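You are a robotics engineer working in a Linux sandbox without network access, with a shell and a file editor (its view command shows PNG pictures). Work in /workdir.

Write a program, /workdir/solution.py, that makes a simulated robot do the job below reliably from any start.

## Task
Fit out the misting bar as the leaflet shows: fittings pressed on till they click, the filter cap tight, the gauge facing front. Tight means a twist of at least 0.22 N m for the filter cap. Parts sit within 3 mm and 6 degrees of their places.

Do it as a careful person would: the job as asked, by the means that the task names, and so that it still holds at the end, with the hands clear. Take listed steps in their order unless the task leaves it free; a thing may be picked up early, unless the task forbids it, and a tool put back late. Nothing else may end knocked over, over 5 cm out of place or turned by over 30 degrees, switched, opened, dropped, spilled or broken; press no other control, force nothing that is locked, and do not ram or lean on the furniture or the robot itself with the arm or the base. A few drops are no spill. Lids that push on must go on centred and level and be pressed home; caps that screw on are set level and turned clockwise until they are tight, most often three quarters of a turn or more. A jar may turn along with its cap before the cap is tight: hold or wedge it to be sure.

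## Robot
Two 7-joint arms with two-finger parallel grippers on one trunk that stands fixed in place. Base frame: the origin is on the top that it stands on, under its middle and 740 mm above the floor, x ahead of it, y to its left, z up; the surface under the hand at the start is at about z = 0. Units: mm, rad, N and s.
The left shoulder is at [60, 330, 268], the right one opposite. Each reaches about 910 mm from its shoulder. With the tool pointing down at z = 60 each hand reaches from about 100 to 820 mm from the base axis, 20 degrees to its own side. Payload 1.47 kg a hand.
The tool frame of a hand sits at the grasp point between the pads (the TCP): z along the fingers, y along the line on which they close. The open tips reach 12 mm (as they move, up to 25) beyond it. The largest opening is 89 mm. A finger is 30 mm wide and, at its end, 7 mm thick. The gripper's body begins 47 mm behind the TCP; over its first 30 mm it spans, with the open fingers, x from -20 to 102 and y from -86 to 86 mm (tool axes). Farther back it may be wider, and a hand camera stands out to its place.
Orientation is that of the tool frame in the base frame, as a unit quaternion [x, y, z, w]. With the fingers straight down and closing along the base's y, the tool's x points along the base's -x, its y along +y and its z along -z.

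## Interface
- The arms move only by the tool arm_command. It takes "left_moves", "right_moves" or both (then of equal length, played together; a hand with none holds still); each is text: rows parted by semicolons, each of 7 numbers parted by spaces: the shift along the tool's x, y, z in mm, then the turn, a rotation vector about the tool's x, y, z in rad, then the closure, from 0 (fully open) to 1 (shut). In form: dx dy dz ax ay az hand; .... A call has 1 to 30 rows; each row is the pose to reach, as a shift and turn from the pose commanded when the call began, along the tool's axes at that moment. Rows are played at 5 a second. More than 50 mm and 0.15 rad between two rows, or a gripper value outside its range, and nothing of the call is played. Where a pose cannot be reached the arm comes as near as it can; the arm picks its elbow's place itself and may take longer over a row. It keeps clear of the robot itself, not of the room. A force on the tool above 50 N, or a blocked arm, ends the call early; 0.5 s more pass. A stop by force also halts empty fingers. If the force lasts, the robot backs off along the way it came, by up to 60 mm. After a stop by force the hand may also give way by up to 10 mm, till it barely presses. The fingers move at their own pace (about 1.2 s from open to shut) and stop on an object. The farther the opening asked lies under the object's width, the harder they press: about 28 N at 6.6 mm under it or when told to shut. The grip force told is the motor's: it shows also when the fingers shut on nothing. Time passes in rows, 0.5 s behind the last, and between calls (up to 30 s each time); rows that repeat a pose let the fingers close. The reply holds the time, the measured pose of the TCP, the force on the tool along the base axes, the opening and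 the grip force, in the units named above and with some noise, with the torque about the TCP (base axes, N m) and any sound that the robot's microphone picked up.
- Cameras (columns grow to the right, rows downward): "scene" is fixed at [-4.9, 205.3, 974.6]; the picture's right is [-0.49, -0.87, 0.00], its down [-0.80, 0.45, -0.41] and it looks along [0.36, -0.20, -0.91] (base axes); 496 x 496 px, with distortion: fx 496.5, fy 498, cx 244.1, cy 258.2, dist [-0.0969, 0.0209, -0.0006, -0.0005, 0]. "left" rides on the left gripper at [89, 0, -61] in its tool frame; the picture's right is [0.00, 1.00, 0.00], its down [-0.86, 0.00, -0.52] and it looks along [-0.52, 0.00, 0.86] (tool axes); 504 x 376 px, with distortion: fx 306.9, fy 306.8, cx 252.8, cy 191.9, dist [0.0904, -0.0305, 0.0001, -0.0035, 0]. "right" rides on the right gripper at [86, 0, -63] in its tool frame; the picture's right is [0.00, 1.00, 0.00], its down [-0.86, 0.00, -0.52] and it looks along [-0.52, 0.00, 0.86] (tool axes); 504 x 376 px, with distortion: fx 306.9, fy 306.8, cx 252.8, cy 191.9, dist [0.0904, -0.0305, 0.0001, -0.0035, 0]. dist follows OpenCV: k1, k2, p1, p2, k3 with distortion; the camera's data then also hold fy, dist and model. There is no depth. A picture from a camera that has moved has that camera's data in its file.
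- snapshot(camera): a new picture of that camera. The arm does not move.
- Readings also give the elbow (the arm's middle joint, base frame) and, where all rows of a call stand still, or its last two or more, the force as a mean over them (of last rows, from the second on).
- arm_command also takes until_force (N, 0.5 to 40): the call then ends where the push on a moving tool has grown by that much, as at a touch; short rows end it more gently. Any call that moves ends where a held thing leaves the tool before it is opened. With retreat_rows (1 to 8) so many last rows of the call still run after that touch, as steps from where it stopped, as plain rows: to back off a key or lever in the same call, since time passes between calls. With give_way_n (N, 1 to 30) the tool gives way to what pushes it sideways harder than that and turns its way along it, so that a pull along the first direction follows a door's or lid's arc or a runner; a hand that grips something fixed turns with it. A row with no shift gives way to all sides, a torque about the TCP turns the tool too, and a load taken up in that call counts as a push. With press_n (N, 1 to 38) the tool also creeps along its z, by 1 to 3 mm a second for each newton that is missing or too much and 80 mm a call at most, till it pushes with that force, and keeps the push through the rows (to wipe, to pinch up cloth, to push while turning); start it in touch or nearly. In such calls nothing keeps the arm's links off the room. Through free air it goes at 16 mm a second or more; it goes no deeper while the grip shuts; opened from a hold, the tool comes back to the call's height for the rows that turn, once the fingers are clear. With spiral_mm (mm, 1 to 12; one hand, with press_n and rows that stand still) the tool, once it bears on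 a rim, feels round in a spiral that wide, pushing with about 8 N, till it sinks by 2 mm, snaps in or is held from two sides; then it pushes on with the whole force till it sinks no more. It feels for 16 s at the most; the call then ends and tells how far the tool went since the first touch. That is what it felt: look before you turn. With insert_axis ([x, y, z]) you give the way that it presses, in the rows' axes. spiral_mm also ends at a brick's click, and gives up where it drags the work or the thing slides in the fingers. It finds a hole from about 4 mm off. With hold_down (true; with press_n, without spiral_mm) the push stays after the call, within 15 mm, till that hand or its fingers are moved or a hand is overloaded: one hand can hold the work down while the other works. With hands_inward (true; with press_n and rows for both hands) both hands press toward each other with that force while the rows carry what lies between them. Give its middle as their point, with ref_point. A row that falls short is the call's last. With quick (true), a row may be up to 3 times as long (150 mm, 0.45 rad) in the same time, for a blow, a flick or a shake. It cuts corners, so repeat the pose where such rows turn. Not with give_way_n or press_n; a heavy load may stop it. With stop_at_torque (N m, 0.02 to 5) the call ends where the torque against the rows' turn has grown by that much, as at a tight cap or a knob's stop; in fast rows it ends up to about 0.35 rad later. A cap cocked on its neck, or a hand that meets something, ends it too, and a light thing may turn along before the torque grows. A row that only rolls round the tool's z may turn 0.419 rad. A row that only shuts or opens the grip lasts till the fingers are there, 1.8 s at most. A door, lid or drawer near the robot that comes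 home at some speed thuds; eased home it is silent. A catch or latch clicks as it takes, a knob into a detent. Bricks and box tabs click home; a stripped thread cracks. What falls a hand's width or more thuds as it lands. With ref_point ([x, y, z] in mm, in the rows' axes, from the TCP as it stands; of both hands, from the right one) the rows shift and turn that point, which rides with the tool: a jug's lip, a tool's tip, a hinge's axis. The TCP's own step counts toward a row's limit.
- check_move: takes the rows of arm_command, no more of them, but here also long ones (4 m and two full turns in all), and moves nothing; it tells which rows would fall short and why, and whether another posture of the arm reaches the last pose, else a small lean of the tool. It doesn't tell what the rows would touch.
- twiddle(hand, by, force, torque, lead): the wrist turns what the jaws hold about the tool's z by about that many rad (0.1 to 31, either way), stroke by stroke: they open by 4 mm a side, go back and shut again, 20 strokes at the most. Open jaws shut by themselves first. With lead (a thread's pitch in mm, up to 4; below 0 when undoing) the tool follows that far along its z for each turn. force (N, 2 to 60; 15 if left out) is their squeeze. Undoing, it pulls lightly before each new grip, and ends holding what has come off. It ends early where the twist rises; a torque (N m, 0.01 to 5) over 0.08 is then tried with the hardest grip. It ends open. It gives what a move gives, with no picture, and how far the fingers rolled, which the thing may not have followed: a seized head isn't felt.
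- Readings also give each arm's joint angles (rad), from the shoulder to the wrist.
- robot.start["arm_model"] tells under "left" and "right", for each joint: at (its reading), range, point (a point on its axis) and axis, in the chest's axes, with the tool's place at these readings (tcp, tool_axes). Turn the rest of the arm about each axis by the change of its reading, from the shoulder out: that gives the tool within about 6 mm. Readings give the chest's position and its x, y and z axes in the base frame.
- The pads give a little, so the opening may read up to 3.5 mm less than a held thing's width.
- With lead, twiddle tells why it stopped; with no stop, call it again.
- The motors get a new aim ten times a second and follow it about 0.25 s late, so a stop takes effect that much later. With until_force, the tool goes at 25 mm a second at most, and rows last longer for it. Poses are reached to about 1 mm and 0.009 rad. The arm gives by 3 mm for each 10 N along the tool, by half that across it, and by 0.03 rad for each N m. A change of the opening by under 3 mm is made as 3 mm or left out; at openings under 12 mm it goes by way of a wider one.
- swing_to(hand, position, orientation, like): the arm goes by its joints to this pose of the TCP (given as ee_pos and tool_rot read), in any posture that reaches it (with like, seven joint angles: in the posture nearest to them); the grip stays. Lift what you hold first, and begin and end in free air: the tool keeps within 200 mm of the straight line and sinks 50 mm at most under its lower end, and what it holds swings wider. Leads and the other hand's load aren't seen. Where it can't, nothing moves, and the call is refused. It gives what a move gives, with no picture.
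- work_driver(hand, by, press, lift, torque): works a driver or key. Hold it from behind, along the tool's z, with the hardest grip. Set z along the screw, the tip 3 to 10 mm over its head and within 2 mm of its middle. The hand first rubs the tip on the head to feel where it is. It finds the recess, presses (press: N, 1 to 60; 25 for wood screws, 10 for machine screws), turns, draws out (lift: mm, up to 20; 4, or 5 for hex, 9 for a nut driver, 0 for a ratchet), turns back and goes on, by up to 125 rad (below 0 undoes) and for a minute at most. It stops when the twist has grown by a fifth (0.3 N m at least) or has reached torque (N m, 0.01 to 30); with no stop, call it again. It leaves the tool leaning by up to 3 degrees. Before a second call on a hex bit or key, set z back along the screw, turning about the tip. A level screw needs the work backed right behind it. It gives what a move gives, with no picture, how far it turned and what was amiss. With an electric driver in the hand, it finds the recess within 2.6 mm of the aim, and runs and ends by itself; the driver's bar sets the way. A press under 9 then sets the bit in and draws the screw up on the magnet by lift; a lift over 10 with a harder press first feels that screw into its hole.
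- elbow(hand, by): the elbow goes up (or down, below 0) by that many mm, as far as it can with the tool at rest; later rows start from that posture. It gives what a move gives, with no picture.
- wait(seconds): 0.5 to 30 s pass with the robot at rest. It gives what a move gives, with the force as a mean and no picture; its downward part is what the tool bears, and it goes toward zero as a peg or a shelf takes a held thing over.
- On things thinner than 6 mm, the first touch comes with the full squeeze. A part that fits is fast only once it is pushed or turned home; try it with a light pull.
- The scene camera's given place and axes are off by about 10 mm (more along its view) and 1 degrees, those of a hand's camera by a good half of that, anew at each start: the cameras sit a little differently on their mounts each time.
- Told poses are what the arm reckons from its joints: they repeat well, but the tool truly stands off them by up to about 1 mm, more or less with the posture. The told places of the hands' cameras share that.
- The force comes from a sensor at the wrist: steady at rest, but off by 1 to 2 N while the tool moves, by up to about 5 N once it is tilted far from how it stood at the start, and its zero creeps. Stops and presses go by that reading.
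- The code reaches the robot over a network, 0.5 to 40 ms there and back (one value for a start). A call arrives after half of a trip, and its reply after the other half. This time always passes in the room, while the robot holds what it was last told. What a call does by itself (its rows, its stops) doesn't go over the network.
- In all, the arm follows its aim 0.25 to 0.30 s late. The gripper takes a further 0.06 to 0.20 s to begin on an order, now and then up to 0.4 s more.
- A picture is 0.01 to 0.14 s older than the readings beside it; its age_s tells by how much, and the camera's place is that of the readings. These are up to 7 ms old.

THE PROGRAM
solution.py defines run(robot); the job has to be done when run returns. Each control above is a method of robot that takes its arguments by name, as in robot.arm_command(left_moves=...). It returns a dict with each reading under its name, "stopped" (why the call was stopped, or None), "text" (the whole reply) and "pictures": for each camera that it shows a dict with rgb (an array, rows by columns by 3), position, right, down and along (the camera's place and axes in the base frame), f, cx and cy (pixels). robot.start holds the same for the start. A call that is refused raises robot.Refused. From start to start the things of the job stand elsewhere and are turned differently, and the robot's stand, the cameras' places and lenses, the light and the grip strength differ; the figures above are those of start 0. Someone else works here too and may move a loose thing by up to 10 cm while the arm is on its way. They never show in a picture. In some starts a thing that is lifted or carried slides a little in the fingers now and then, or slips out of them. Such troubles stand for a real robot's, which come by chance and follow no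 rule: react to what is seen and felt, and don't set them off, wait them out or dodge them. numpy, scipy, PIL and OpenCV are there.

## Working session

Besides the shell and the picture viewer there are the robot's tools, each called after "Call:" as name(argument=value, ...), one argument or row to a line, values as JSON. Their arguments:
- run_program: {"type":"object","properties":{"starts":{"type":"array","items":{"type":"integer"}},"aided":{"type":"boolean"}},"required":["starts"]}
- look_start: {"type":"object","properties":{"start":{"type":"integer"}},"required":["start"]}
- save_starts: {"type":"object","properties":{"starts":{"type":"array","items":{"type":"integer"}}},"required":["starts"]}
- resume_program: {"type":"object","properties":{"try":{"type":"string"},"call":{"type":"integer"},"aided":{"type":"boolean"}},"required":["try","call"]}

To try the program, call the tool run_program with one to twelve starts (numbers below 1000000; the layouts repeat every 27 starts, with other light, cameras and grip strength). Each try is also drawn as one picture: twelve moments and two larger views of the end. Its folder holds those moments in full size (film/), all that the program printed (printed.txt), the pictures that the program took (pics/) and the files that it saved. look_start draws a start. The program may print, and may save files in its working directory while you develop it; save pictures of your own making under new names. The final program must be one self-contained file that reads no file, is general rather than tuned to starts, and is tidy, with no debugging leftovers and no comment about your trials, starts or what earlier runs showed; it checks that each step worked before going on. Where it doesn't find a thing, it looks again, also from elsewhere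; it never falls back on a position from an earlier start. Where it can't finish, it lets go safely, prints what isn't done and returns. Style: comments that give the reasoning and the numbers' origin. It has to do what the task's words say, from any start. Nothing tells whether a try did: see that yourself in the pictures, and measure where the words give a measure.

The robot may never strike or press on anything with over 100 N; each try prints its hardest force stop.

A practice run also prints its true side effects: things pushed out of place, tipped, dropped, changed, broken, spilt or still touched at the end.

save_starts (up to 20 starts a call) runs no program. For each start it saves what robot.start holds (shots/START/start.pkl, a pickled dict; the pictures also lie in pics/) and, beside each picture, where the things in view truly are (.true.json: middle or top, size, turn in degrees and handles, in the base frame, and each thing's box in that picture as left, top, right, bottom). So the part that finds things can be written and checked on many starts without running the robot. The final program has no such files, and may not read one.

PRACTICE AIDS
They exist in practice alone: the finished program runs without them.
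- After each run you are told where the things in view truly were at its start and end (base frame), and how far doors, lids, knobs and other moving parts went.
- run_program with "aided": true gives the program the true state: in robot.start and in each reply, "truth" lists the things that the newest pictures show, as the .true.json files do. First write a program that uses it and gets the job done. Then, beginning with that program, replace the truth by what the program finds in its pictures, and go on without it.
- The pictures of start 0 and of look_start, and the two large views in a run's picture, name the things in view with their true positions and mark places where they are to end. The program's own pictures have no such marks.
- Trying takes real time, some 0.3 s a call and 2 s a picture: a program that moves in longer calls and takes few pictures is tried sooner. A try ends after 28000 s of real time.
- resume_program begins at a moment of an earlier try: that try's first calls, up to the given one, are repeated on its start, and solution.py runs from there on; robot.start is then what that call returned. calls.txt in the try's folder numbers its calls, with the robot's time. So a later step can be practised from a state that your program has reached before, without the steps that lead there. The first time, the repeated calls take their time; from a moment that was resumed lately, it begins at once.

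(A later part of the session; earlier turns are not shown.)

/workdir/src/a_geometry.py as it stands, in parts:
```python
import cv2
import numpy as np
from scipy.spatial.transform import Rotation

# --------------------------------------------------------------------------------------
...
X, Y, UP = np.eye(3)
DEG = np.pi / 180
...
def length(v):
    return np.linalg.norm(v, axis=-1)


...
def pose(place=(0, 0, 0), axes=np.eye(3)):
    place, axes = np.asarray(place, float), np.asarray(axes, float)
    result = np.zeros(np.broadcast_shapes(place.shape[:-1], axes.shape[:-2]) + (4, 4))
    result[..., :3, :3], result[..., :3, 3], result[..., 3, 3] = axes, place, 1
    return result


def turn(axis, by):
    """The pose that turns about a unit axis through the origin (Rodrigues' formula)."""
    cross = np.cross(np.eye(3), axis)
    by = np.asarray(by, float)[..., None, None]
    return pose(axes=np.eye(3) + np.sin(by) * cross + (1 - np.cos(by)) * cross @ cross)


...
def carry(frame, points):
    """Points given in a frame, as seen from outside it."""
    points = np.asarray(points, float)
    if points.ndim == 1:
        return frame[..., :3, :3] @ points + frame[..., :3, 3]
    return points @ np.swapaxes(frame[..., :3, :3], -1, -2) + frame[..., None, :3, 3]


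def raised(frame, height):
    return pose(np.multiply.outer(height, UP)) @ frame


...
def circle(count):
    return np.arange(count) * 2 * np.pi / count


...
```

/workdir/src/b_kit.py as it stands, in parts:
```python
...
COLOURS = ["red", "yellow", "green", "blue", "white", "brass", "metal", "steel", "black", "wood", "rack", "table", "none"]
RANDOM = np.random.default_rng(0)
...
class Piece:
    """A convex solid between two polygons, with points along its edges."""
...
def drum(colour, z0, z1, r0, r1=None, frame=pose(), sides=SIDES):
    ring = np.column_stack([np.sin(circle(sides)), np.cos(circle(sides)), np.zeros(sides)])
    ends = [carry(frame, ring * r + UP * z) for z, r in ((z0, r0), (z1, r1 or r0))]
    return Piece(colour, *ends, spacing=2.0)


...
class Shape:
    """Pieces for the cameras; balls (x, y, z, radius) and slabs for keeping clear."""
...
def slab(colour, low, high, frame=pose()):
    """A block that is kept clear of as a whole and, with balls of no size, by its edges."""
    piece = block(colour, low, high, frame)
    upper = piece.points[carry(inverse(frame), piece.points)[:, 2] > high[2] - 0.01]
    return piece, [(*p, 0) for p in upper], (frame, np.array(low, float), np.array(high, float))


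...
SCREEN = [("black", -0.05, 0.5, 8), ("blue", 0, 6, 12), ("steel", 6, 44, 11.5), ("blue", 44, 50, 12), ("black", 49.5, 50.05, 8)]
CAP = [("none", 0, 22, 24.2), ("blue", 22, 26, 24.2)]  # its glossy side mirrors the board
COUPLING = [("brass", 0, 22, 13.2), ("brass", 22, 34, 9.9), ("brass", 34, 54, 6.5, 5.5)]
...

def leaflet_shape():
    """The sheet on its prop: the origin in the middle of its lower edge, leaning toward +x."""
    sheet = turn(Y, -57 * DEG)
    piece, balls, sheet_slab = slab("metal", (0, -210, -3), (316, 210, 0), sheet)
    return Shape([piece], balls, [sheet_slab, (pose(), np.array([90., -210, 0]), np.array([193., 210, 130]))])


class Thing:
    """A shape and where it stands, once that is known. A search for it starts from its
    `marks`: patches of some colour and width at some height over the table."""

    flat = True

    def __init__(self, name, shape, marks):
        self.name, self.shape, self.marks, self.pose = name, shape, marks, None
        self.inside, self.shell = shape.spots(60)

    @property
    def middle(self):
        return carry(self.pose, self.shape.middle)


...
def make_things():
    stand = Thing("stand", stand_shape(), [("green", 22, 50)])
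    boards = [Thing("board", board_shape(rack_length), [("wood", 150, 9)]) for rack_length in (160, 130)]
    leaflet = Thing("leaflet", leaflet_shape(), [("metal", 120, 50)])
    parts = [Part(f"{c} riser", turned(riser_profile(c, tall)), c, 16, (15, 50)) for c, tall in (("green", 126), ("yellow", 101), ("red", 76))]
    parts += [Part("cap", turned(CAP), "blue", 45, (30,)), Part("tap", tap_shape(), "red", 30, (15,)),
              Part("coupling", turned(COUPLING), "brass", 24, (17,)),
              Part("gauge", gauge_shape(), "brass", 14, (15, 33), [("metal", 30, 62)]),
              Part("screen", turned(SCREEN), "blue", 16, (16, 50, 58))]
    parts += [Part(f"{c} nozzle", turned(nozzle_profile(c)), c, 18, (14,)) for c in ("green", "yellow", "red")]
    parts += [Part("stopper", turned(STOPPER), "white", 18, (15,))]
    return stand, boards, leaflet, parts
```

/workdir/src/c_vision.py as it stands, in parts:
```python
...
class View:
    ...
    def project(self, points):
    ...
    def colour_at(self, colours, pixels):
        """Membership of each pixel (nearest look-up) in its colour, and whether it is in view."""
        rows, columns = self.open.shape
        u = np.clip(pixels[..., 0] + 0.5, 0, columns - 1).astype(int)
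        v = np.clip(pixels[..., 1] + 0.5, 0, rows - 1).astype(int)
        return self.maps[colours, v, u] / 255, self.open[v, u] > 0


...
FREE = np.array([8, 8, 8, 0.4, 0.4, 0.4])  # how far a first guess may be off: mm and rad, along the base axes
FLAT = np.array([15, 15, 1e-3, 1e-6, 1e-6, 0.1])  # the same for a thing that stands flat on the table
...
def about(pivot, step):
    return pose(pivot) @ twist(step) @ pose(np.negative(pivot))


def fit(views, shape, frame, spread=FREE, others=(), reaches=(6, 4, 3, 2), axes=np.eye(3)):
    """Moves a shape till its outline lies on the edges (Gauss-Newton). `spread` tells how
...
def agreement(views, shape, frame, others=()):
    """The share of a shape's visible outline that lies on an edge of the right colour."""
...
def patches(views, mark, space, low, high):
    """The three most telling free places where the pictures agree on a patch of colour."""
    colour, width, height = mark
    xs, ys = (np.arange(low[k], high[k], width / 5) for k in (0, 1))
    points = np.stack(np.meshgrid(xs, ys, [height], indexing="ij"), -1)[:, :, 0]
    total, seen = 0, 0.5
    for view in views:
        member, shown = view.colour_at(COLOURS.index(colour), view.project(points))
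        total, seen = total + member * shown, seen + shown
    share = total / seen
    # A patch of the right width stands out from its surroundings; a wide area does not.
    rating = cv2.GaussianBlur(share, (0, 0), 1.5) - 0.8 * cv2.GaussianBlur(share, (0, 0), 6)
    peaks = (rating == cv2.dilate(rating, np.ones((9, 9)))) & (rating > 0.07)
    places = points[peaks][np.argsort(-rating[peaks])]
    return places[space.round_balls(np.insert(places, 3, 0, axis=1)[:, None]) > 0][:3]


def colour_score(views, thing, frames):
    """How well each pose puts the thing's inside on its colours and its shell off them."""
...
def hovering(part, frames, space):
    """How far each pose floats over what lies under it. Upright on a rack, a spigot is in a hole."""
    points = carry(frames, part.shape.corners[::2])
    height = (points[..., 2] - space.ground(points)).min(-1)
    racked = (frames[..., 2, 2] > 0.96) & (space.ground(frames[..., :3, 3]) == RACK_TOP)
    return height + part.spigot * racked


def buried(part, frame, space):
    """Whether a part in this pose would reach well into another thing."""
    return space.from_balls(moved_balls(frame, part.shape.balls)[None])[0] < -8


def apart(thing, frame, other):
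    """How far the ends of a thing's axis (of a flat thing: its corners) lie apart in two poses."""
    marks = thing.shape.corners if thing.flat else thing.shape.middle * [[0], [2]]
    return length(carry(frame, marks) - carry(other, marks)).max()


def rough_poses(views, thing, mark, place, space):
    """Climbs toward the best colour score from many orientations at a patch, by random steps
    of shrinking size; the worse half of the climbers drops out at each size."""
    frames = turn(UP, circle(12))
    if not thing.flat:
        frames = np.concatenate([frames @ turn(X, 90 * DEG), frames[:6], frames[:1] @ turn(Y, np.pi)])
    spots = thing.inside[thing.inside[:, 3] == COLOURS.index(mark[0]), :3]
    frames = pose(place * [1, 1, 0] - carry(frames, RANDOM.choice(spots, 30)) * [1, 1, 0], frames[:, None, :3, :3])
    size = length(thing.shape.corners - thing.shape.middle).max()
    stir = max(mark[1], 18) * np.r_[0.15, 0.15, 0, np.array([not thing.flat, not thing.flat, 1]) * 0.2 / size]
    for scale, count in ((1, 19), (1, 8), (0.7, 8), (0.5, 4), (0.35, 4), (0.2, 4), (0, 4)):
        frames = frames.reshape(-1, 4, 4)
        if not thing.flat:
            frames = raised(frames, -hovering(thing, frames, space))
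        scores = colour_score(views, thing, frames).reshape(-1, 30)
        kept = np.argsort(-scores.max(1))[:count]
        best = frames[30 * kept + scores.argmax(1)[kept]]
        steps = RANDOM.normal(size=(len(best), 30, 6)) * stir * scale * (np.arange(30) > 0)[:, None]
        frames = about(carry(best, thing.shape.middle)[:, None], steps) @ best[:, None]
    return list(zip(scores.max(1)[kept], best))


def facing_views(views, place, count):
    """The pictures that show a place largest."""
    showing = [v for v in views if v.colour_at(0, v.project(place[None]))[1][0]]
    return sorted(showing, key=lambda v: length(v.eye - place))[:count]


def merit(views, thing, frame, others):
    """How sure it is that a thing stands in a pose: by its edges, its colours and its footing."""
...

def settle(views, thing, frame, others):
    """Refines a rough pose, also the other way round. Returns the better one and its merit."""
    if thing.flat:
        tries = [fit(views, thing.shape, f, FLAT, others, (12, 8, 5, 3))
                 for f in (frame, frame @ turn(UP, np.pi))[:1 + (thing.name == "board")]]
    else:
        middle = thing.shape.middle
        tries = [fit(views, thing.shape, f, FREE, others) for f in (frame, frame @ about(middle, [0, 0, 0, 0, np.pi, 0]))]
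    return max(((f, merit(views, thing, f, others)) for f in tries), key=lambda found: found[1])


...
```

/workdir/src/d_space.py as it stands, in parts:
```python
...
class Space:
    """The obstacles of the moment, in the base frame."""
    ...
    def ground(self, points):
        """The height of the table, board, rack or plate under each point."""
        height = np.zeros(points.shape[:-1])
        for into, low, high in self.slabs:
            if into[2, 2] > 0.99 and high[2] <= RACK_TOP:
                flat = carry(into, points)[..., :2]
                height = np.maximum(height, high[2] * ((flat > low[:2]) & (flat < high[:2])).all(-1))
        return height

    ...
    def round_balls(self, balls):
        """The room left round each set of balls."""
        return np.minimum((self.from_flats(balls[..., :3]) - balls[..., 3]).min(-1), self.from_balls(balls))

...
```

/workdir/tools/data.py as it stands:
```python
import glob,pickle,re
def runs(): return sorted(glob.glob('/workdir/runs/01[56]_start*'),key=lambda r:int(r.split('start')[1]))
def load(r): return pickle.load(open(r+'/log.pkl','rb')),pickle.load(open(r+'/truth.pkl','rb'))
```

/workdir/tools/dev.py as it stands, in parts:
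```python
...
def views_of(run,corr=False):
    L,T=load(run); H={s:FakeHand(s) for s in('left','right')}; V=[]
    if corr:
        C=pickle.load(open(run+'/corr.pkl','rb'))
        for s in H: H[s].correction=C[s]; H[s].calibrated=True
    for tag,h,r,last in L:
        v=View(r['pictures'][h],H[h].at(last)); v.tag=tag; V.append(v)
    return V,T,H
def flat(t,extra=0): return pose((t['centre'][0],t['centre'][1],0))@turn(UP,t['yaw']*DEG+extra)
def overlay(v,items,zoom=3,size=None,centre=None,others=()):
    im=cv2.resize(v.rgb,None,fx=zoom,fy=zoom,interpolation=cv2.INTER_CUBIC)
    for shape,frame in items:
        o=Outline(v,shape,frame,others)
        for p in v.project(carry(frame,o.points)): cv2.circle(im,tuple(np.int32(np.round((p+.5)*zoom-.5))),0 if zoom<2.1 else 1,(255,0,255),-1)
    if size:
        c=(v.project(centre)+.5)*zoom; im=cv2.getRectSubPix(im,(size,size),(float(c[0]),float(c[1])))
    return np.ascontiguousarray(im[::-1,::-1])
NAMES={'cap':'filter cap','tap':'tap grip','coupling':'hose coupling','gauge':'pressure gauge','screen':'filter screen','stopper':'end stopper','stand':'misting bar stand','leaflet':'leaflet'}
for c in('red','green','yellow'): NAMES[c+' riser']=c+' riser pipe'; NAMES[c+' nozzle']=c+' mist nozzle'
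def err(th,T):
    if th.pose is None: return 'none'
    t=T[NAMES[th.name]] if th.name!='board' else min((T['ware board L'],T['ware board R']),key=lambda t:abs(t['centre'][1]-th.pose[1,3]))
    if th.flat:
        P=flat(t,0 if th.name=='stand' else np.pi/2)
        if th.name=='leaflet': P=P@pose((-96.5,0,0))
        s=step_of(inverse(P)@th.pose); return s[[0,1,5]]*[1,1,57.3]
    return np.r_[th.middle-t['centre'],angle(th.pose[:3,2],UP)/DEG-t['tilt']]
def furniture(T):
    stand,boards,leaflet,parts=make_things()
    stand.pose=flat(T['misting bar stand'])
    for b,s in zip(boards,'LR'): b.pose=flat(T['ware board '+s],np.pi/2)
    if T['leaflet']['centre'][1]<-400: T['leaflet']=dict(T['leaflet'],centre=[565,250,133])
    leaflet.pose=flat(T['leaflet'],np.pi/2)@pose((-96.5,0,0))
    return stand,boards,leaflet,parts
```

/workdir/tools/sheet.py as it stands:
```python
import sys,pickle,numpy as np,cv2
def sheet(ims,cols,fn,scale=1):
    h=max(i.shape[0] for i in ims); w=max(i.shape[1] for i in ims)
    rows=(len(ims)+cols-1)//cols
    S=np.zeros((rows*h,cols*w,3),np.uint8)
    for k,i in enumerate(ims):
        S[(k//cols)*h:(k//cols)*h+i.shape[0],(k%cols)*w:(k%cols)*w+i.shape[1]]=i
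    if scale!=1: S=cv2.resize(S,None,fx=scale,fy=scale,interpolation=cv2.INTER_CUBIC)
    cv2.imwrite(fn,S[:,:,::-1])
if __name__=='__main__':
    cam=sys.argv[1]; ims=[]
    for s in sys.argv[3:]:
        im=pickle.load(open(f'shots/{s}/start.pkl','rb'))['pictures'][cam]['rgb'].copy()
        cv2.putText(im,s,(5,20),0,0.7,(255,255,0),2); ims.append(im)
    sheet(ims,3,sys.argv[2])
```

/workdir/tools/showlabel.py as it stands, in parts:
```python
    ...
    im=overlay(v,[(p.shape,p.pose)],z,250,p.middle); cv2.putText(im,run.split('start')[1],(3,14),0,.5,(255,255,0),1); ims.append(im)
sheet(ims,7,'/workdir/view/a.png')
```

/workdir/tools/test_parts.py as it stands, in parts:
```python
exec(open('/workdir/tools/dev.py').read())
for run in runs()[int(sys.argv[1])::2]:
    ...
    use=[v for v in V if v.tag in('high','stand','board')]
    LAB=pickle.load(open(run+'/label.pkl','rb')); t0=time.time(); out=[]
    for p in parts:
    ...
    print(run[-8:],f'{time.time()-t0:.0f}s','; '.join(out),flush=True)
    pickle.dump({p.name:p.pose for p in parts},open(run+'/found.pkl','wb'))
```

```bash
cd /workdir; cat > tools/dbg.py <<'E'
exec(open('/workdir/tools/dev.py').read())
ims=[]
for arg in sys.argv[1:]:
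    st,name=arg.split(':'); name=name.replace('_',' ')
    run=[r for r in runs() if r.endswith('start'+st)][0]
    V,T,H=views_of(run,True); stand,boards,leaflet,parts=furniture(T); LAB=pickle.load(open(run+'/label.pkl','rb')); F=pickle.load(open(run+'/found.pkl','rb'))
    for b,P in zip(boards,LAB['boards']): b.pose=P
    use=[v for v in V if v.tag in('high','stand','board')]
    for p in parts:
        if p.name==name: break
        p.pose=LAB[p.name]
    oth=[t for t in [stand,*boards,leaflet,*parts] if t.pose is not None]; sp=Space(oth,balls=())
    L=LAB[name]; c=carry(L,p.shape.middle); near=facing_views(use,c,6)
    print(arg,'true',c,L[:3,2],'cs',colour_score(near,p,L),'ag',agreement(near,p.shape,L,oth),'hov',hovering(p,L,sp))
    f=F[name]; print('  found',carry(f,p.shape.middle),f[:3,2],'cs',colour_score(near,p,f),'ag',agreement(near,p.shape,f,oth),'hov',hovering(p,f,sp))
    for mark in p.marks:
        for pl in patches(use,mark,sp,(80,-650),(640,780)):
            r=rough_poses(facing_views(use,pl,6),p,mark,pl,sp)
            print('   ',mark,np.round(pl[:2]-c[:2]),[(round(s,2),int(apart(p,f,L))) for s,f in r])
    for v in near:
        ims.append(overlay(v,[(p.shape,L)],3,250,c,oth))
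sheet(ims,6,'/workdir/view/a.png')
E
python3 tools/dbg.py 1:cap 1:green_nozzle 7:screen 13:gauge 6:gauge 3:screen 2>&1 | sed 's/np.float64//g'
```

```text
1:cap true [ 312.53 -349.41   19.12] [0.01 0.   1.  ] cs 0.8734189486359206 ag 0.7094990525269586 hov -2.5420832630338843
  found [ 312.32 -349.69   20.47] [-0.03  0.03 -1.  ] cs 0.7237554402453149 ag 0.8558634070007638 hov -1.9359444434526658
    ('blue', 45, 30) [ 1. -4.] [((0.84), 36), ((0.84), 36), ((0.81), 3), ((0.79), 3)]
    ('blue', 45, 30) [154. 257.] [((0.37), 328), ((0.34), 299), ((0.34), 298), ((0.32), 319)]
    ('blue', 45, 30) [ 19. 158.] [((0.39), 193), ((0.37), 178), ((0.35), 173), ((0.34), 181)]
1:green_nozzle true [440.78 295.57   9.18] [ 0.88 -0.48 -0.03] cs 0.7382616777108855 ag 0.7537682795448926 hov 0.1422997751265953
  found [434.41 298.59  15.07] [0.01 0.06 1.  ] cs 0.7103163710875572 ag 0.3979816246413555 hov -1.463265180947214
    ('green', 18, 14) [-8.  1.] [((0.76), 2), ((0.75), 33), ((0.75), 32), ((0.73), 33)]
    ('green', 18, 14) [-336.  473.] [((0.43), 583), ((0.43), 588), ((0.42), 597), ((0.42), 599)]
    ('green', 18, 14) [-361.  419.] [((0.42), 568), ((0.41), 559), ((0.41), 565), ((0.4), 581)]
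7:screen true [ 341.21 -304.28   32.98] [-0.01 -0.01  1.  ] cs 0.38600472176427203 ag 0.50479813910463 hov -0.6604950587118354
  found [ 344.28 -307.68   32.07] [-0.15  0.14  0.98] cs 0.4259865780355559 ag 0.5793488567417051 hov -18.570630272844888
    ('blue', 16, 16) [148. 163.] [((0.34), 251), ((0.32), 255), ((0.31), 269), ((0.3), 264)]
    ('blue', 16, 16) [-53. -42.] [((0.48), 86), ((0.48), 78), ((0.45), 94), ((0.44), 63)]
    ('blue', 16, 16) [-60. -67.] [((0.5), 91), ((0.48), 97), ((0.46), 98), ((0.44), 98)]
    ('blue', 16, 50) [ 1. -3.] [((0.45), 13), ((0.43), 51), ((0.43), 8), ((0.39), 5)]
    ('blue', 16, 50) [-47. -48.] [((0.5), 79), ((0.48), 71), ((0.47), 63), ((0.43), 62)]
    ('blue', 16, 50) [136. 377.] [((0.24), 433), ((0.21), 432), ((0.21), 397), ((0.2), 406)]
    ('blue', 16, 58) [1. 3.] [((0.45), 9), ((0.45), 13), ((0.42), 51), ((0.42), 11)]
    ('blue', 16, 58) [-40. -48.] [((0.46), 61), ((0.45), 97), ((0.44), 67), ((0.43), 63)]
    ('blue', 16, 58) [136. 169.] [((0.34), 235), ((0.34), 231), ((0.32), 225), ((0.31), 263)]
13:gauge true [ 378.61 -380.13   18.02] [ 0.98  0.18 -0.  ] cs 0.4967169257640164 ag 0.4160072996669126 hov -13.535936556391018
  found [ 236.31 -515.2    22.65] [-0.16 -0.83 -0.53] cs 0.2652010299069123 ag 0.2129471344644228 hov -4.935297435251712
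    ('brass', 14, 15) [-13. -65.] [((0.33), 150), ((0.3), 90), ((0.3), 139), ((0.28), 77)]
    ('brass', 14, 15) [-119.  674.] [((0.27), 696), ((0.27), 697), ((0.26), 688), ((0.25), 689)]
    ('brass', 14, 15) [ -27. -135.] [((0.34), 155), ((0.34), 136), ((0.33), 136), ((0.32), 158)]
    ('brass', 14, 33) [-142. -121.] [((0.27), 223), ((0.26), 227), ((0.25), 228), ((0.25), 228)]
    ('brass', 14, 33) [-299. 1077.] [((0.3), 1121), ((0.27), 1125), ((0.27), 1144), ((0.25), 1173)]
    ('brass', 14, 33) [-173. 1158.] [((0.26), 1232), ((0.24), 1178), ((0.23), 1180), ((0.14), 1186)]
    ('metal', 30, 62) [-299.   24.] [((0.25), 303), ((0.25), 313), ((0.24), 337), ((0.24), 302)]
    ('metal', 30, 62) [157. 162.] [((0.27), 260), ((0.26), 329), ((0.26), 329), ((0.26), 231)]
    ('metal', 30, 62) [-299.  684.] [((0.26), 768), ((0.26), 772), ((0.24), 765), ((0.24), 768)]
6:gauge true [ 392.26 -356.16   45.19] [-0.02  0.02  1.  ] cs 0.26499982709133024 ag 0.3746691393825207 hov -1.2372209749463394
  found [ 361.33 -505.33   10.96] [-0.69  0.69  0.22] cs 0.2957232275626299 ag 0.1922275014193815 hov -2.4833792098117327
    ('brass', 14, 15) [ -15. -159.] [((0.41), 178), ((0.4), 171), ((0.4), 231), ((0.39), 181)]
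    ('brass', 14, 15) [ -80. -117.] [((0.35), 192), ((0.35), 141), ((0.35), 156), ((0.34), 144)]
    ('brass', 14, 15) [ -69. -145.] [((0.39), 165), ((0.37), 173), ((0.36), 174), ((0.35), 162)]
    ('brass', 14, 33) [-155. -145.] [((0.38), 272), ((0.28), 224), ((0.28), 225), ((0.28), 207)]
    ('brass', 14, 33) [-175. -168.] [((0.25), 294), ((0.25), 252), ((0.24), 303), ((0.24), 263)]
    ('brass', 14, 33) [-29. 527.] [((0.45), 529), ((0.45), 542), ((0.44), 536), ((0.43), 558)]
    ('metal', 30, 62) [6. 0.] [((0.29), 3), ((0.29), 9), ((0.28), 3), ((0.27), 3)]
    ('metal', 30, 62) [-312.    0.] [((0.26), 314), ((0.25), 331), ((0.24), 315), ((0.24), 311)]
    ('metal', 30, 62) [-312.  720.] [((0.25), 833), ((0.24), 833), ((0.24), 811), ((0.24), 804)]
3:screen true [ 392.29 -179.2    22.99] [-0.    0.02  1.  ] cs 0.4421994222724594 ag 0.505384261389067 hov -10.251535985128422
  found [ 393.06 -180.71   23.09] [ 0.03 -0.1  -0.99] cs 0.4193444010457365 ag 0.49101198932939133 hov -9.644302108245384
    ('blue', 16, 16) [91. 60.] [((0.37), 134), ((0.35), 149), ((0.33), 123), ((0.3), 128)]
    ('blue', 16, 16) [ 1. -7.] [((0.5), 5), ((0.48), 9), ((0.47), 9), ((0.47), 3)]
    ('blue', 16, 16) [-5. 19.] [((0.47), 3), ((0.41), 7), ((0.41), 18), ((0.4), 20)]
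    ('blue', 16, 50) [1. 3.] [((0.5), 6), ((0.49), 5), ((0.49), 5), ((0.47), 7)]
    ('blue', 16, 50) [ -98. -128.] [((0.44), 171), ((0.42), 160), ((0.42), 161), ((0.41), 160)]
    ('blue', 16, 50) [107. 272.] [((0.2), 305), ((0.2), 309), ((0.19), 294), ((0.19), 307)]
    ('blue', 16, 58) [ -91. -128.] [((0.44), 171), ((0.42), 170), ((0.42), 165), ((0.42), 156)]
    ('blue', 16, 58) [-2. -0.] [((0.5), 7), ((0.49), 6), ((0.49), 6), ((0.49), 7)]
    ('blue', 16, 58) [-98. -84.] [((0.33), 183), ((0.3), 165), ((0.29), 176), ((0.28), 157)]
```

View /workdir/view/a.png

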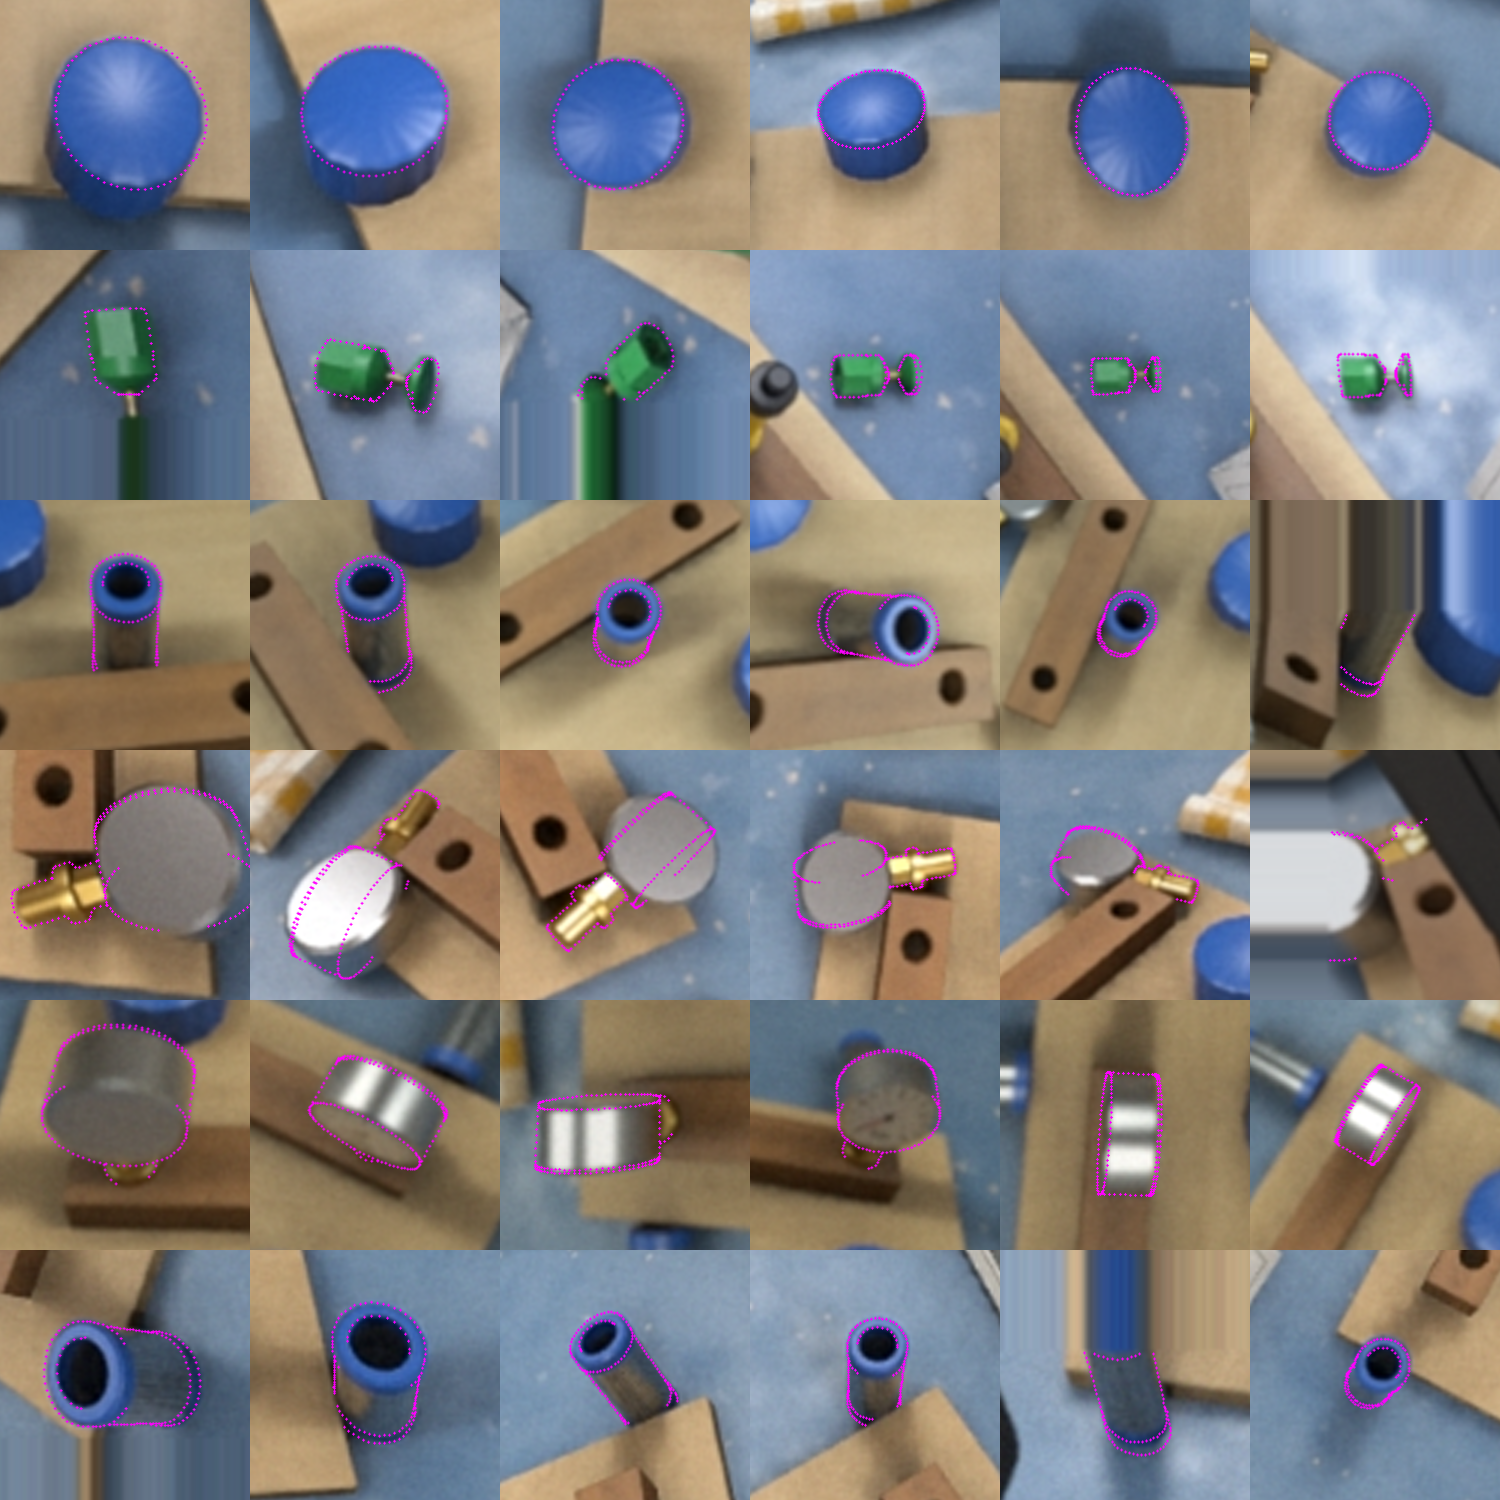

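```bash
cd /workdir; python3 - <<'E'
s=open('src/b_kit.py').read()
s=s.replace('CAP = [("none", 0, 22, 24.2), ("blue", 22, 26, 24.2)]  # its glossy side mirrors the board','CAP = [("blue", 0, 23.5, 24.2), ("blue", 23.5, 26, 24.2, 22)]')
a=s.index('def leaflet_shape'); b=s.index('class Thing:')
s=s[:a]+'''def leaflet_shape():
    """A tent of card: the origin in the middle of its front edge, leaning back toward +x."""
    gable = np.array([(0., 0, 0), (193, 0, 0), (172, 0, 265)])
    _, balls, behind_sheet = slab("none", (0, -210, -170), (316, 210, 0), turn(Y, -57 * DEG))
    return Shape([Piece("metal", gable - 210 * Y, gable + 210 * Y, spacing=8.0)], balls, [behind_sheet])


'''+s[b:]
s=s.replace('[("wood", 150, 9)]','[("wood", 150, 5)]').replace('[("metal", 120, 50)]','[("metal", 200, 60)]')
open('src/b_kit.py','w').write(s)
s=open('src/d_space.py').read()
s=s.replace('''        """The height of the table, board, rack or plate under each point."""''','''        """The height of the table, board, rack or plate under each point. Their outermost
        3 mm don't count, or a part that lies against one would seem to lie on it."""''')
s=s.replace("((flat > low[:2]) & (flat < high[:2]))","((flat > low[:2] + 3) & (flat < high[:2] - 3))")
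open('src/d_space.py','w').write(s)
s=open('src/c_vision.py').read()
a=s.index('def rough_poses'); b=s.index('def facing_views')
s=s[:a]+'''def rough_poses(views, thing, mark, place, space):
    """Climbs toward the best colour score from many orientations at a patch, each by 30
    random steps at a time. Returns every climber's score and pose."""
    frames = turn(UP, circle(12))
    if not thing.flat:
        frames = np.concatenate([frames @ turn(X, 90 * DEG), frames[:6:2], frames[:1] @ turn(Y, np.pi)])
    spots = thing.inside[thing.inside[:, 3] == COLOURS.index(mark[0]), :3]
    frames = pose((place - carry(frames, RANDOM.choice(spots, 30))) * [1, 1, 0], frames[:, None, :3, :3])
    size = length(thing.shape.corners - thing.shape.middle).max()
    stir = max(mark[1], 18) * np.r_[0.15, 0.15, 0, np.array([not thing.flat, not thing.flat, 1]) * 0.15 / size]
    for scale in (1, 1, 0.7, 0.5, 0.3, 0):
        frames = frames.reshape(-1, 4, 4)
        if not thing.flat:
            frames = raised(frames, -hovering(thing, frames, space))
        scores = colour_score(views, thing, frames).reshape(-1, 30)
        best = frames[30 * np.arange(len(scores)) + scores.argmax(1)]
        steps = RANDOM.normal(size=(len(best), 30, 6)) * stir * scale * (np.arange(30) > 0)[:, None]
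        frames = about(carry(best, thing.shape.middle)[:, None], steps) @ best[:, None]
    return list(zip(scores.max(1), best))


'''+s[b:]
a=s.index('def settle')
s=s[:a]+'''def settle(views, thing, frame, others, stages=4):
    """Refines a rough pose; returns it with its merit."""
    spread, reaches = (FLAT, (12, 8, 5, 3)) if thing.flat else (FREE, (6, 4, 3, 2))
    frame = fit(views, thing.shape, frame, spread, others, reaches[:stages])
    return frame, merit(views, thing, frame, others)


def search(views, thing, others, low=(80, -650), high=(640, 780)):
    """The best pose for a thing within an area, and its merit."""
    others = [t for t in others if t.pose is not None and t is not thing]
    space = Space(others, balls=())
    rough = []
    for mark in thing.marks:
        for place in patches(views, mark, Space(others), low, high):
            near = facing_views(views, place, 6)
            rough += [(score, frame, near) for score, frame in rough_poses(near, thing, mark, place, space)
                      if thing.flat or not buried(thing, frame, space)]
    # Colours tell the place well but the orientation poorly: the edges decide among the best.
    distinct = []
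    for score, frame, near in sorted(rough, key=lambda r: -r[0]):
        if len(distinct) < 12 and all(apart(thing, frame, other) > 8 for other, _ in distinct):
            distinct.append((frame, near))
    tried = sorted(((*settle(near, thing, frame, others, 2), near) for frame, near in distinct), key=lambda t: -t[1])
    return max((settle(near, thing, frame, others) for frame, _, near in tried[:3]), key=lambda f: f[1], default=(None, 0))


def find_clutter(views, known):
    """Whatever else is large and stands on the table, as balls: a block of 16 mm cells from
    which every cell is carved away through which a picture shows the table."""
    cells = np.stack(np.meshgrid(np.arange(70, 660, 16), np.arange(-800, 800, 16), np.arange(8, 280, 16), indexing="ij"), -1)
    points = cells.reshape(-1, 3)
    seen, bare = np.zeros((2, len(points)))
    for view in views:
        member, shown = view.colour_at(COLOURS.index("table"), view.project(points))
        seen, bare = seen + shown, bare + member * shown
    solid = ((seen >= 2) & (bare < 0.8)).reshape(cells.shape[:3])
    feet = cells[:, :, 0].reshape(-1, 3)
    clear_of_known = Space(known, floor=-np.inf).round_balls(np.insert(feet, 3, 0, axis=1)[:, None]) > 25
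    # Loose parts are under 64 mm wide and so don't count.
    solid[..., 0] = ndimage.binary_opening(solid[..., 0] & clear_of_known.reshape(solid.shape[:2]), np.ones((4, 4)))
    solid = np.logical_and.accumulate(solid, axis=2)
    skin = solid & ~ndimage.binary_erosion(solid, border_value=1)
    clutter = Thing("clutter", Shape([drum("none", -2, -1, 1)], np.insert(cells[skin], 3, 13, axis=1)), [])
    clutter.pose = pose()
    return clutter
'''
open('src/c_vision.py','w').write(s)
s=open('src/a_geometry.py').read()
s=s.replace("import numpy as np\n","import numpy as np\nfrom scipy import ndimage\n")
open('src/a_geometry.py','w').write(s)
E
cat > /tmp/t5.py <<'E'
exec(open('/workdir/tools/dev.py').read())
ims=[]
for run in runs():
    V,T,H=views_of(run,True)
    stand,boards,leaflet,parts=make_things(); stand.pose=flat(T['misting bar stand'])
    use=[v for v in V if v.tag in('high','stand','board')]; early=[v for v in V if v.tag in('high','stand')]
    t0=time.time(); out=[]
    for th in (leaflet,*boards):
        th.pose,m=search(early,th,[stand,leaflet,*boards]); out.append(f'{th.name} {m:.2f} {err(th,T)}')
    t1=time.time(); c=find_clutter(use,[stand,leaflet,*boards])
    print(run[-8:],f'{t1-t0:.1f} {time.time()-t1:.1f}',*out,len(c.shape.balls))
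    im=np.zeros((150,400,3),np.uint8)+60
    px=lambda p:np.int32(np.stack([(800-p[...,1])/4,(660-p[...,0])/4],-1))
    for b in sorted(c.shape.balls.tolist(),key=lambda b:b[2]): cv2.circle(im,tuple(px(np.array(b))),2,(int(b[2]*.9),255-int(b[2]*.9),0),-1)
    for t in (stand,leaflet,*boards): cv2.polylines(im,[cv2.convexHull(px(carry(t.pose,t.shape.corners)))],True,(255,255,255))
    for p in parts: cv2.circle(im,tuple(px(np.array(T[NAMES[p.name]]['centre']))),2,(0,255,255),-1)
    cv2.putText(im,run[-7:],(0,12),0,.4,(255,255,0)); ims.append(im)
sheet(ims,3,'/workdir/view/a.png',1.3)
E
python3 - <<'E'
s=open('/workdir/src/b_kit.py').read()
s=s.replace("self.inside, self.shell = shape.spots(60)","self.inside, self.shell = shape.spots(60) if marks else (None, None)")
open('/workdir/src/b_kit.py','w').write(s)
E
python3 /tmp/t5.py
```

```text
Traceback (most recent call last):
  File "/tmp/t5.py", line 9, in <module>
    th.pose,m=search(early,th,[stand,leaflet,*boards]); out.append(f'{th.name} {m:.2f} {err(th,T)}')
              ~~~~~~^^^^^^^^^^^^^^^^^^^^^^^^^^^^^^^^^^
  File "<string>", line 679, in search
  File "<string>", line 642, in rough_poses
  File "<string>", line 605, in colour_score
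AttributeError: 'float' object has no attribute 'mean'
```

View /workdir/view/a.png

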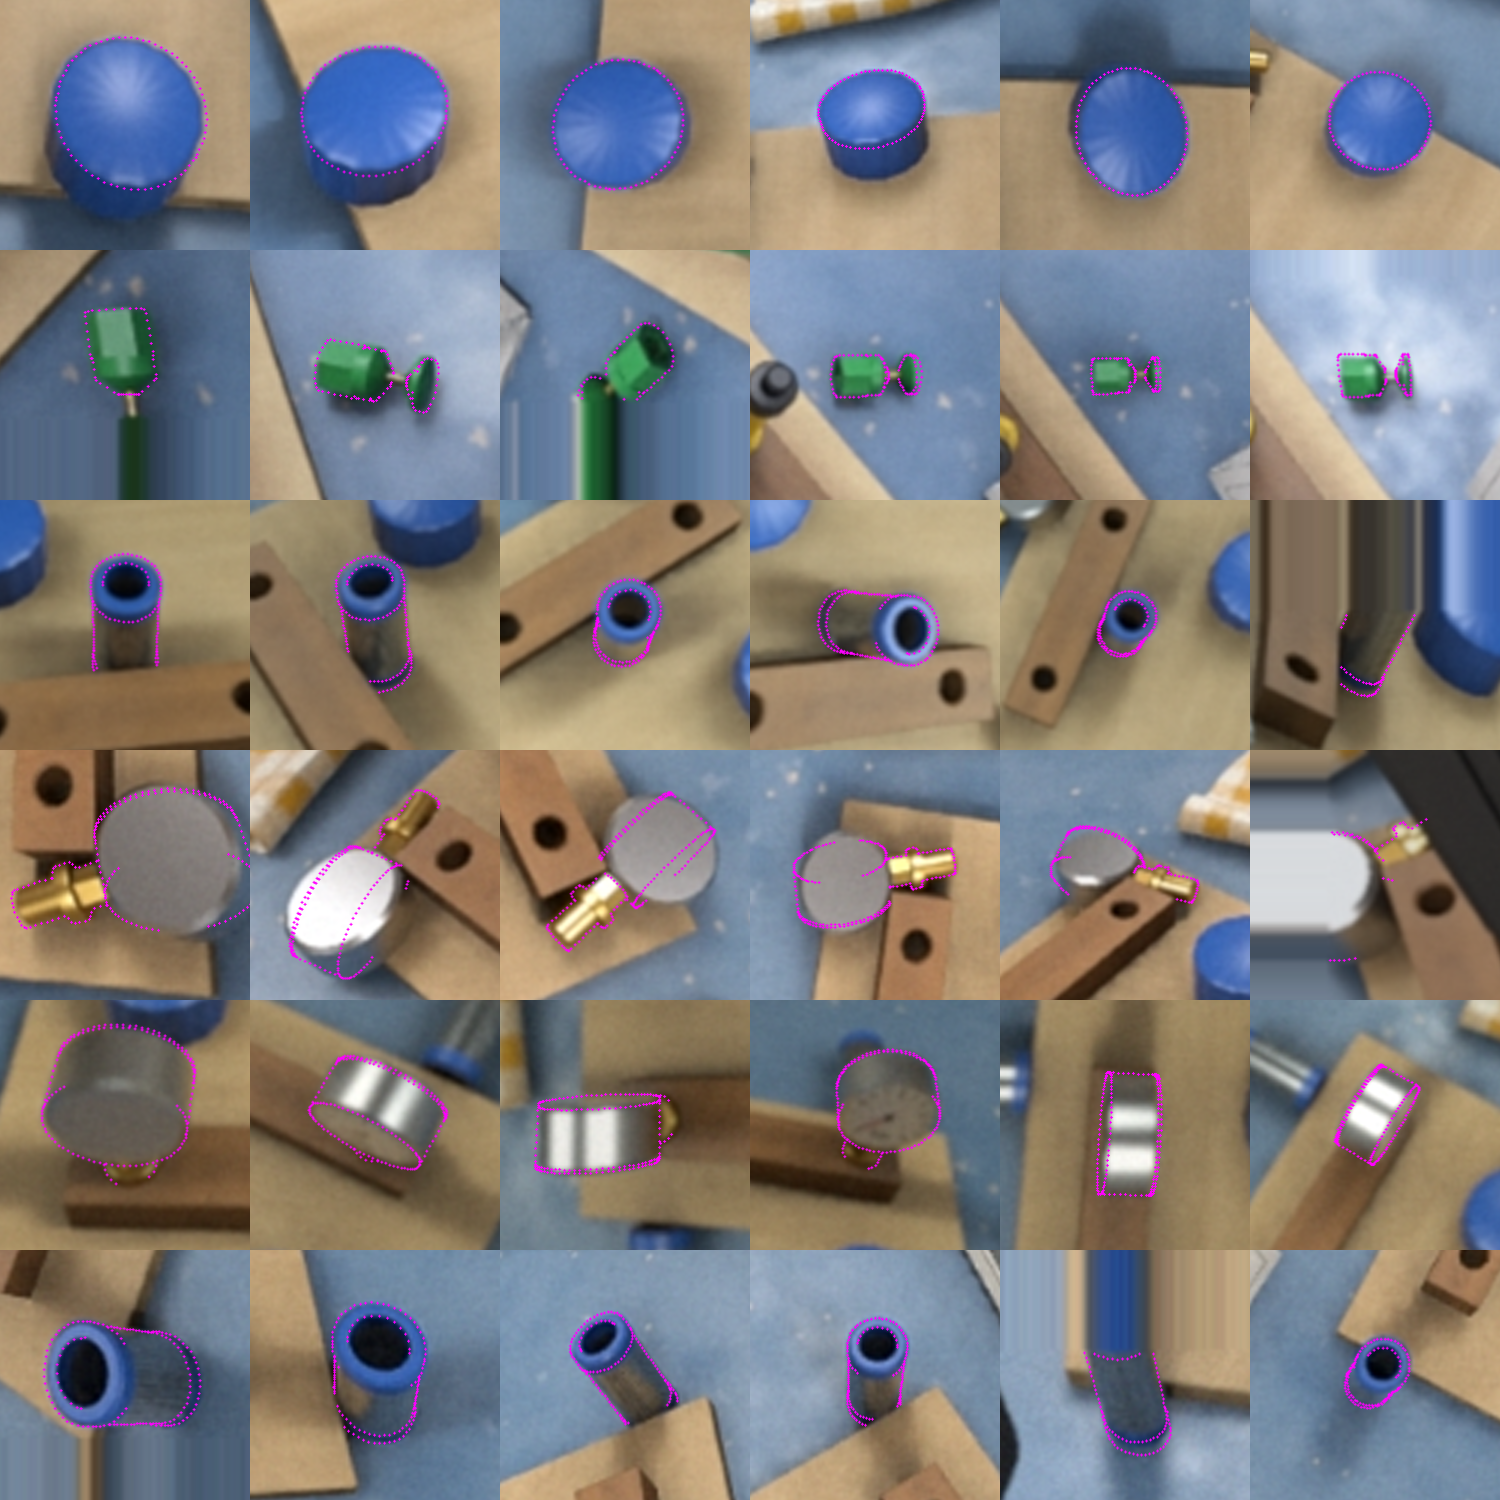

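```bash
cd /workdir; python3 - <<'E'
s=open('src/c_vision.py').read()
s=s.replace("& (rating > 0.07)","& (rating > 0.07) & (seen > 1)")
s=s.replace("near = facing_views(views, place, 6)","near = views if thing.flat else facing_views(views, place, 6)")
open('src/c_vision.py','w').write(s)
E
rm view/a.png; python3 /tmp/t5.py
```

```text
5_start1 3.6 0.2 leaflet 0.47 [195.28  -0.79 179.59] board 0.56 [-0.93 -1.31  0.07] board 0.54 [-0.39  0.78  0.24] 1144
6_start3 4.6 0.2 leaflet 0.49 [ 4.53  1.24 -0.09] board 0.58 [1.93 1.21 0.06] board 0.65 [ 2.46 -0.7   0.45] 1235
6_start6 4.7 0.1 leaflet 0.49 [ 1.47 -1.42  0.19] board 0.66 [ 1.36 -0.6   0.03] board 0.70 [ 1.34 -0.52  0.04] 1529
6_start7 4.5 0.1 leaflet 0.47 [198.51   0.3  179.97] board 0.60 [ 1.23 -1.09 -0.24] board 0.50 [1.94 2.59 0.74] 1144
6_start8 4.5 0.1 leaflet 0.48 [198.23   0.31 179.58] board 0.58 [0.08 2.28 0.33] board 0.61 [ 0.98 -1.67  0.13] 1268
6_start9 3.9 0.1 leaflet 0.50 [ 195.53   -1.26 -179.85] board 0.58 [-0.49 -0.85 -0.21] board 0.55 [-0.02 -2.13  0.29] 1211
_start10 4.4 0.1 leaflet 0.50 [ 194.44    2.28 -179.93] board 0.57 [-0.15  2.64 -0.13] board 0.61 [-0.01 -2.84  0.78] 1267
_start12 4.5 0.2 leaflet 0.49 [ 194.96    3.4  -179.57] board 0.63 [-0.59  1.03  0.18] board 0.58 [ 0.79 -2.42  0.22] 1057
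_start13 4.5 0.2 leaflet 0.51 [193.61  -0.39 179.67] board 0.62 [ 0.04 -1.48  0.08] board 0.66 [ 0.08 -1.82  0.2 ] 1198
_start16 3.9 0.1 leaflet 0.46 [195.94  -1.16 179.87] board 0.65 [-0.47 -0.42  0.09] board 0.58 [ 0.52 -4.34  0.22] 1271
_start19 4.2 0.1 leaflet 0.49 [ 85.85 893.94   2.6 ] board 0.52 [-0.45 -4.61 -0.05] board 0.62 [0.56 0.53 0.24] 1198
_start20 4.6 0.2 leaflet 0.32 [ 211.53 -195.78   90.48] board 0.61 [-0.02 -0.77  0.05] board 0.54 [ 0.22  2.18 -0.29] 1869
_start22 3.6 0.1 leaflet 0.52 [197.    -0.36 179.91] board 0.63 [ 0.6  -1.75 -0.02] board 0.56 [0.89 0.9  0.02] 1126
_start24 4.3 0.2 leaflet 0.44 [191.9   -0.69 179.62] board 0.67 [-1.26  1.42  0.13] board 0.57 [-0.57 -3.78  0.3 ] 1008
```

View /workdir/view/a.png

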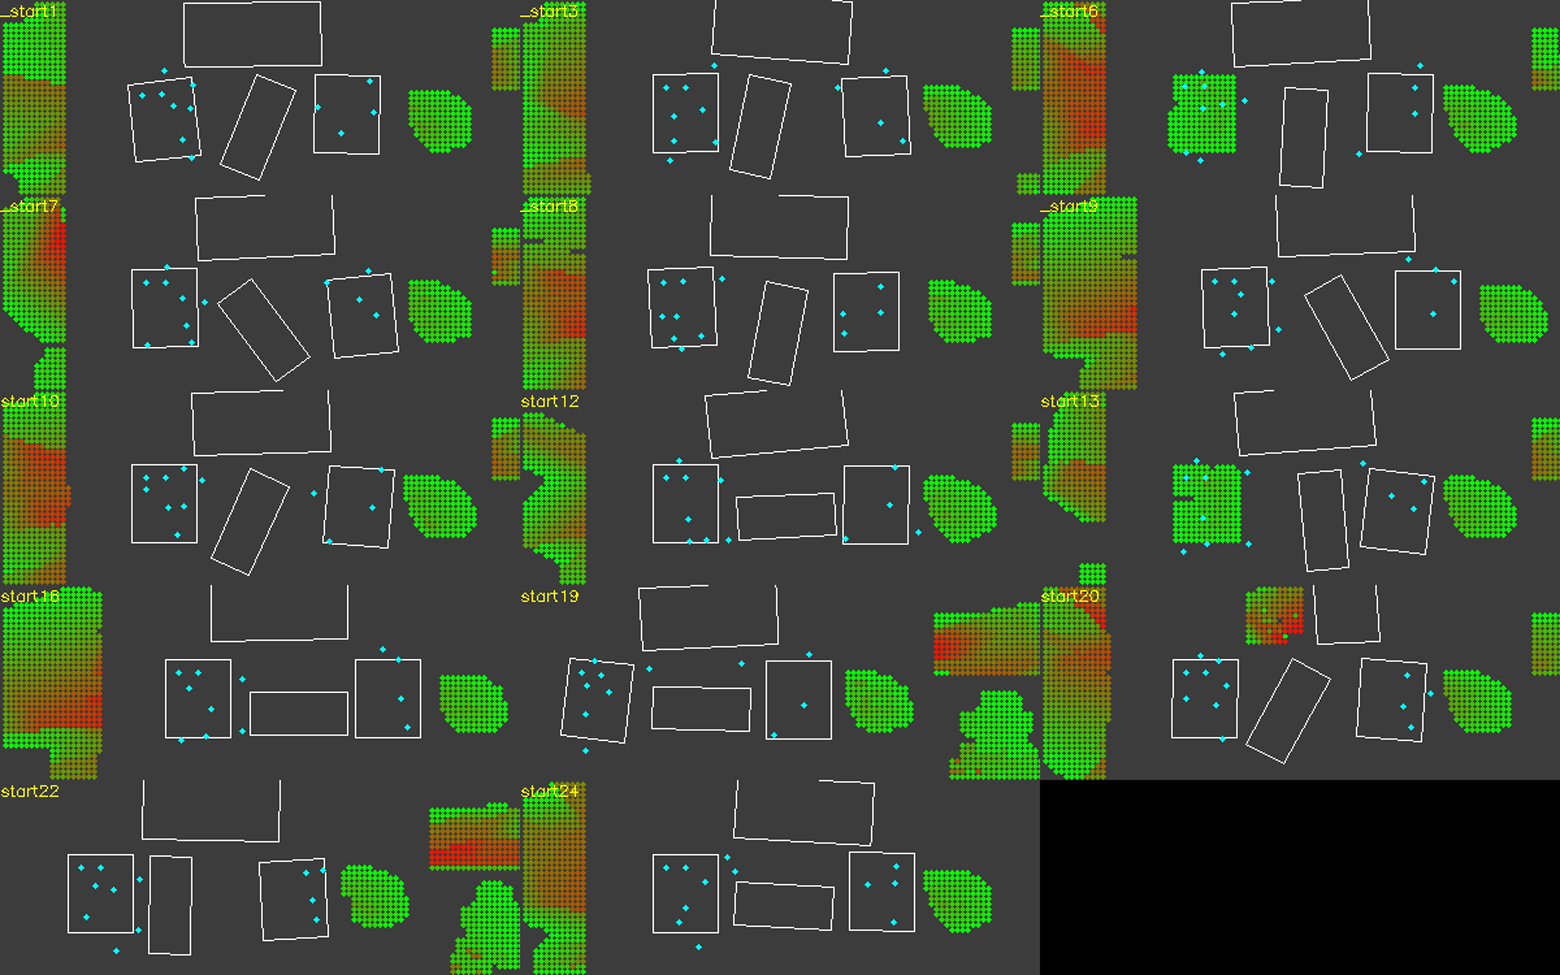

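```bash
cd /workdir; cat > /tmp/t6.py <<'E'
exec(open('/workdir/tools/dev.py').read())
V,T,H=views_of('/workdir/runs/016_start8',True)
stand,boards,leaflet,parts=furniture(T)
ims=[]
for i in (1,2,17,18,24,25):
    v=V[i]; im=v.rgb.copy()
    for p in v.project(carry(leaflet.pose,leaflet.shape.points)): cv2.circle(im,tuple(np.int32(np.round(p))),1,(255,0,255),-1)
    ims.append(im[::-1,::-1].copy())
sheet(ims,3,'/workdir/view/a.png',1)
E
python3 /tmp/t6.py
```

```text
(no output)
```

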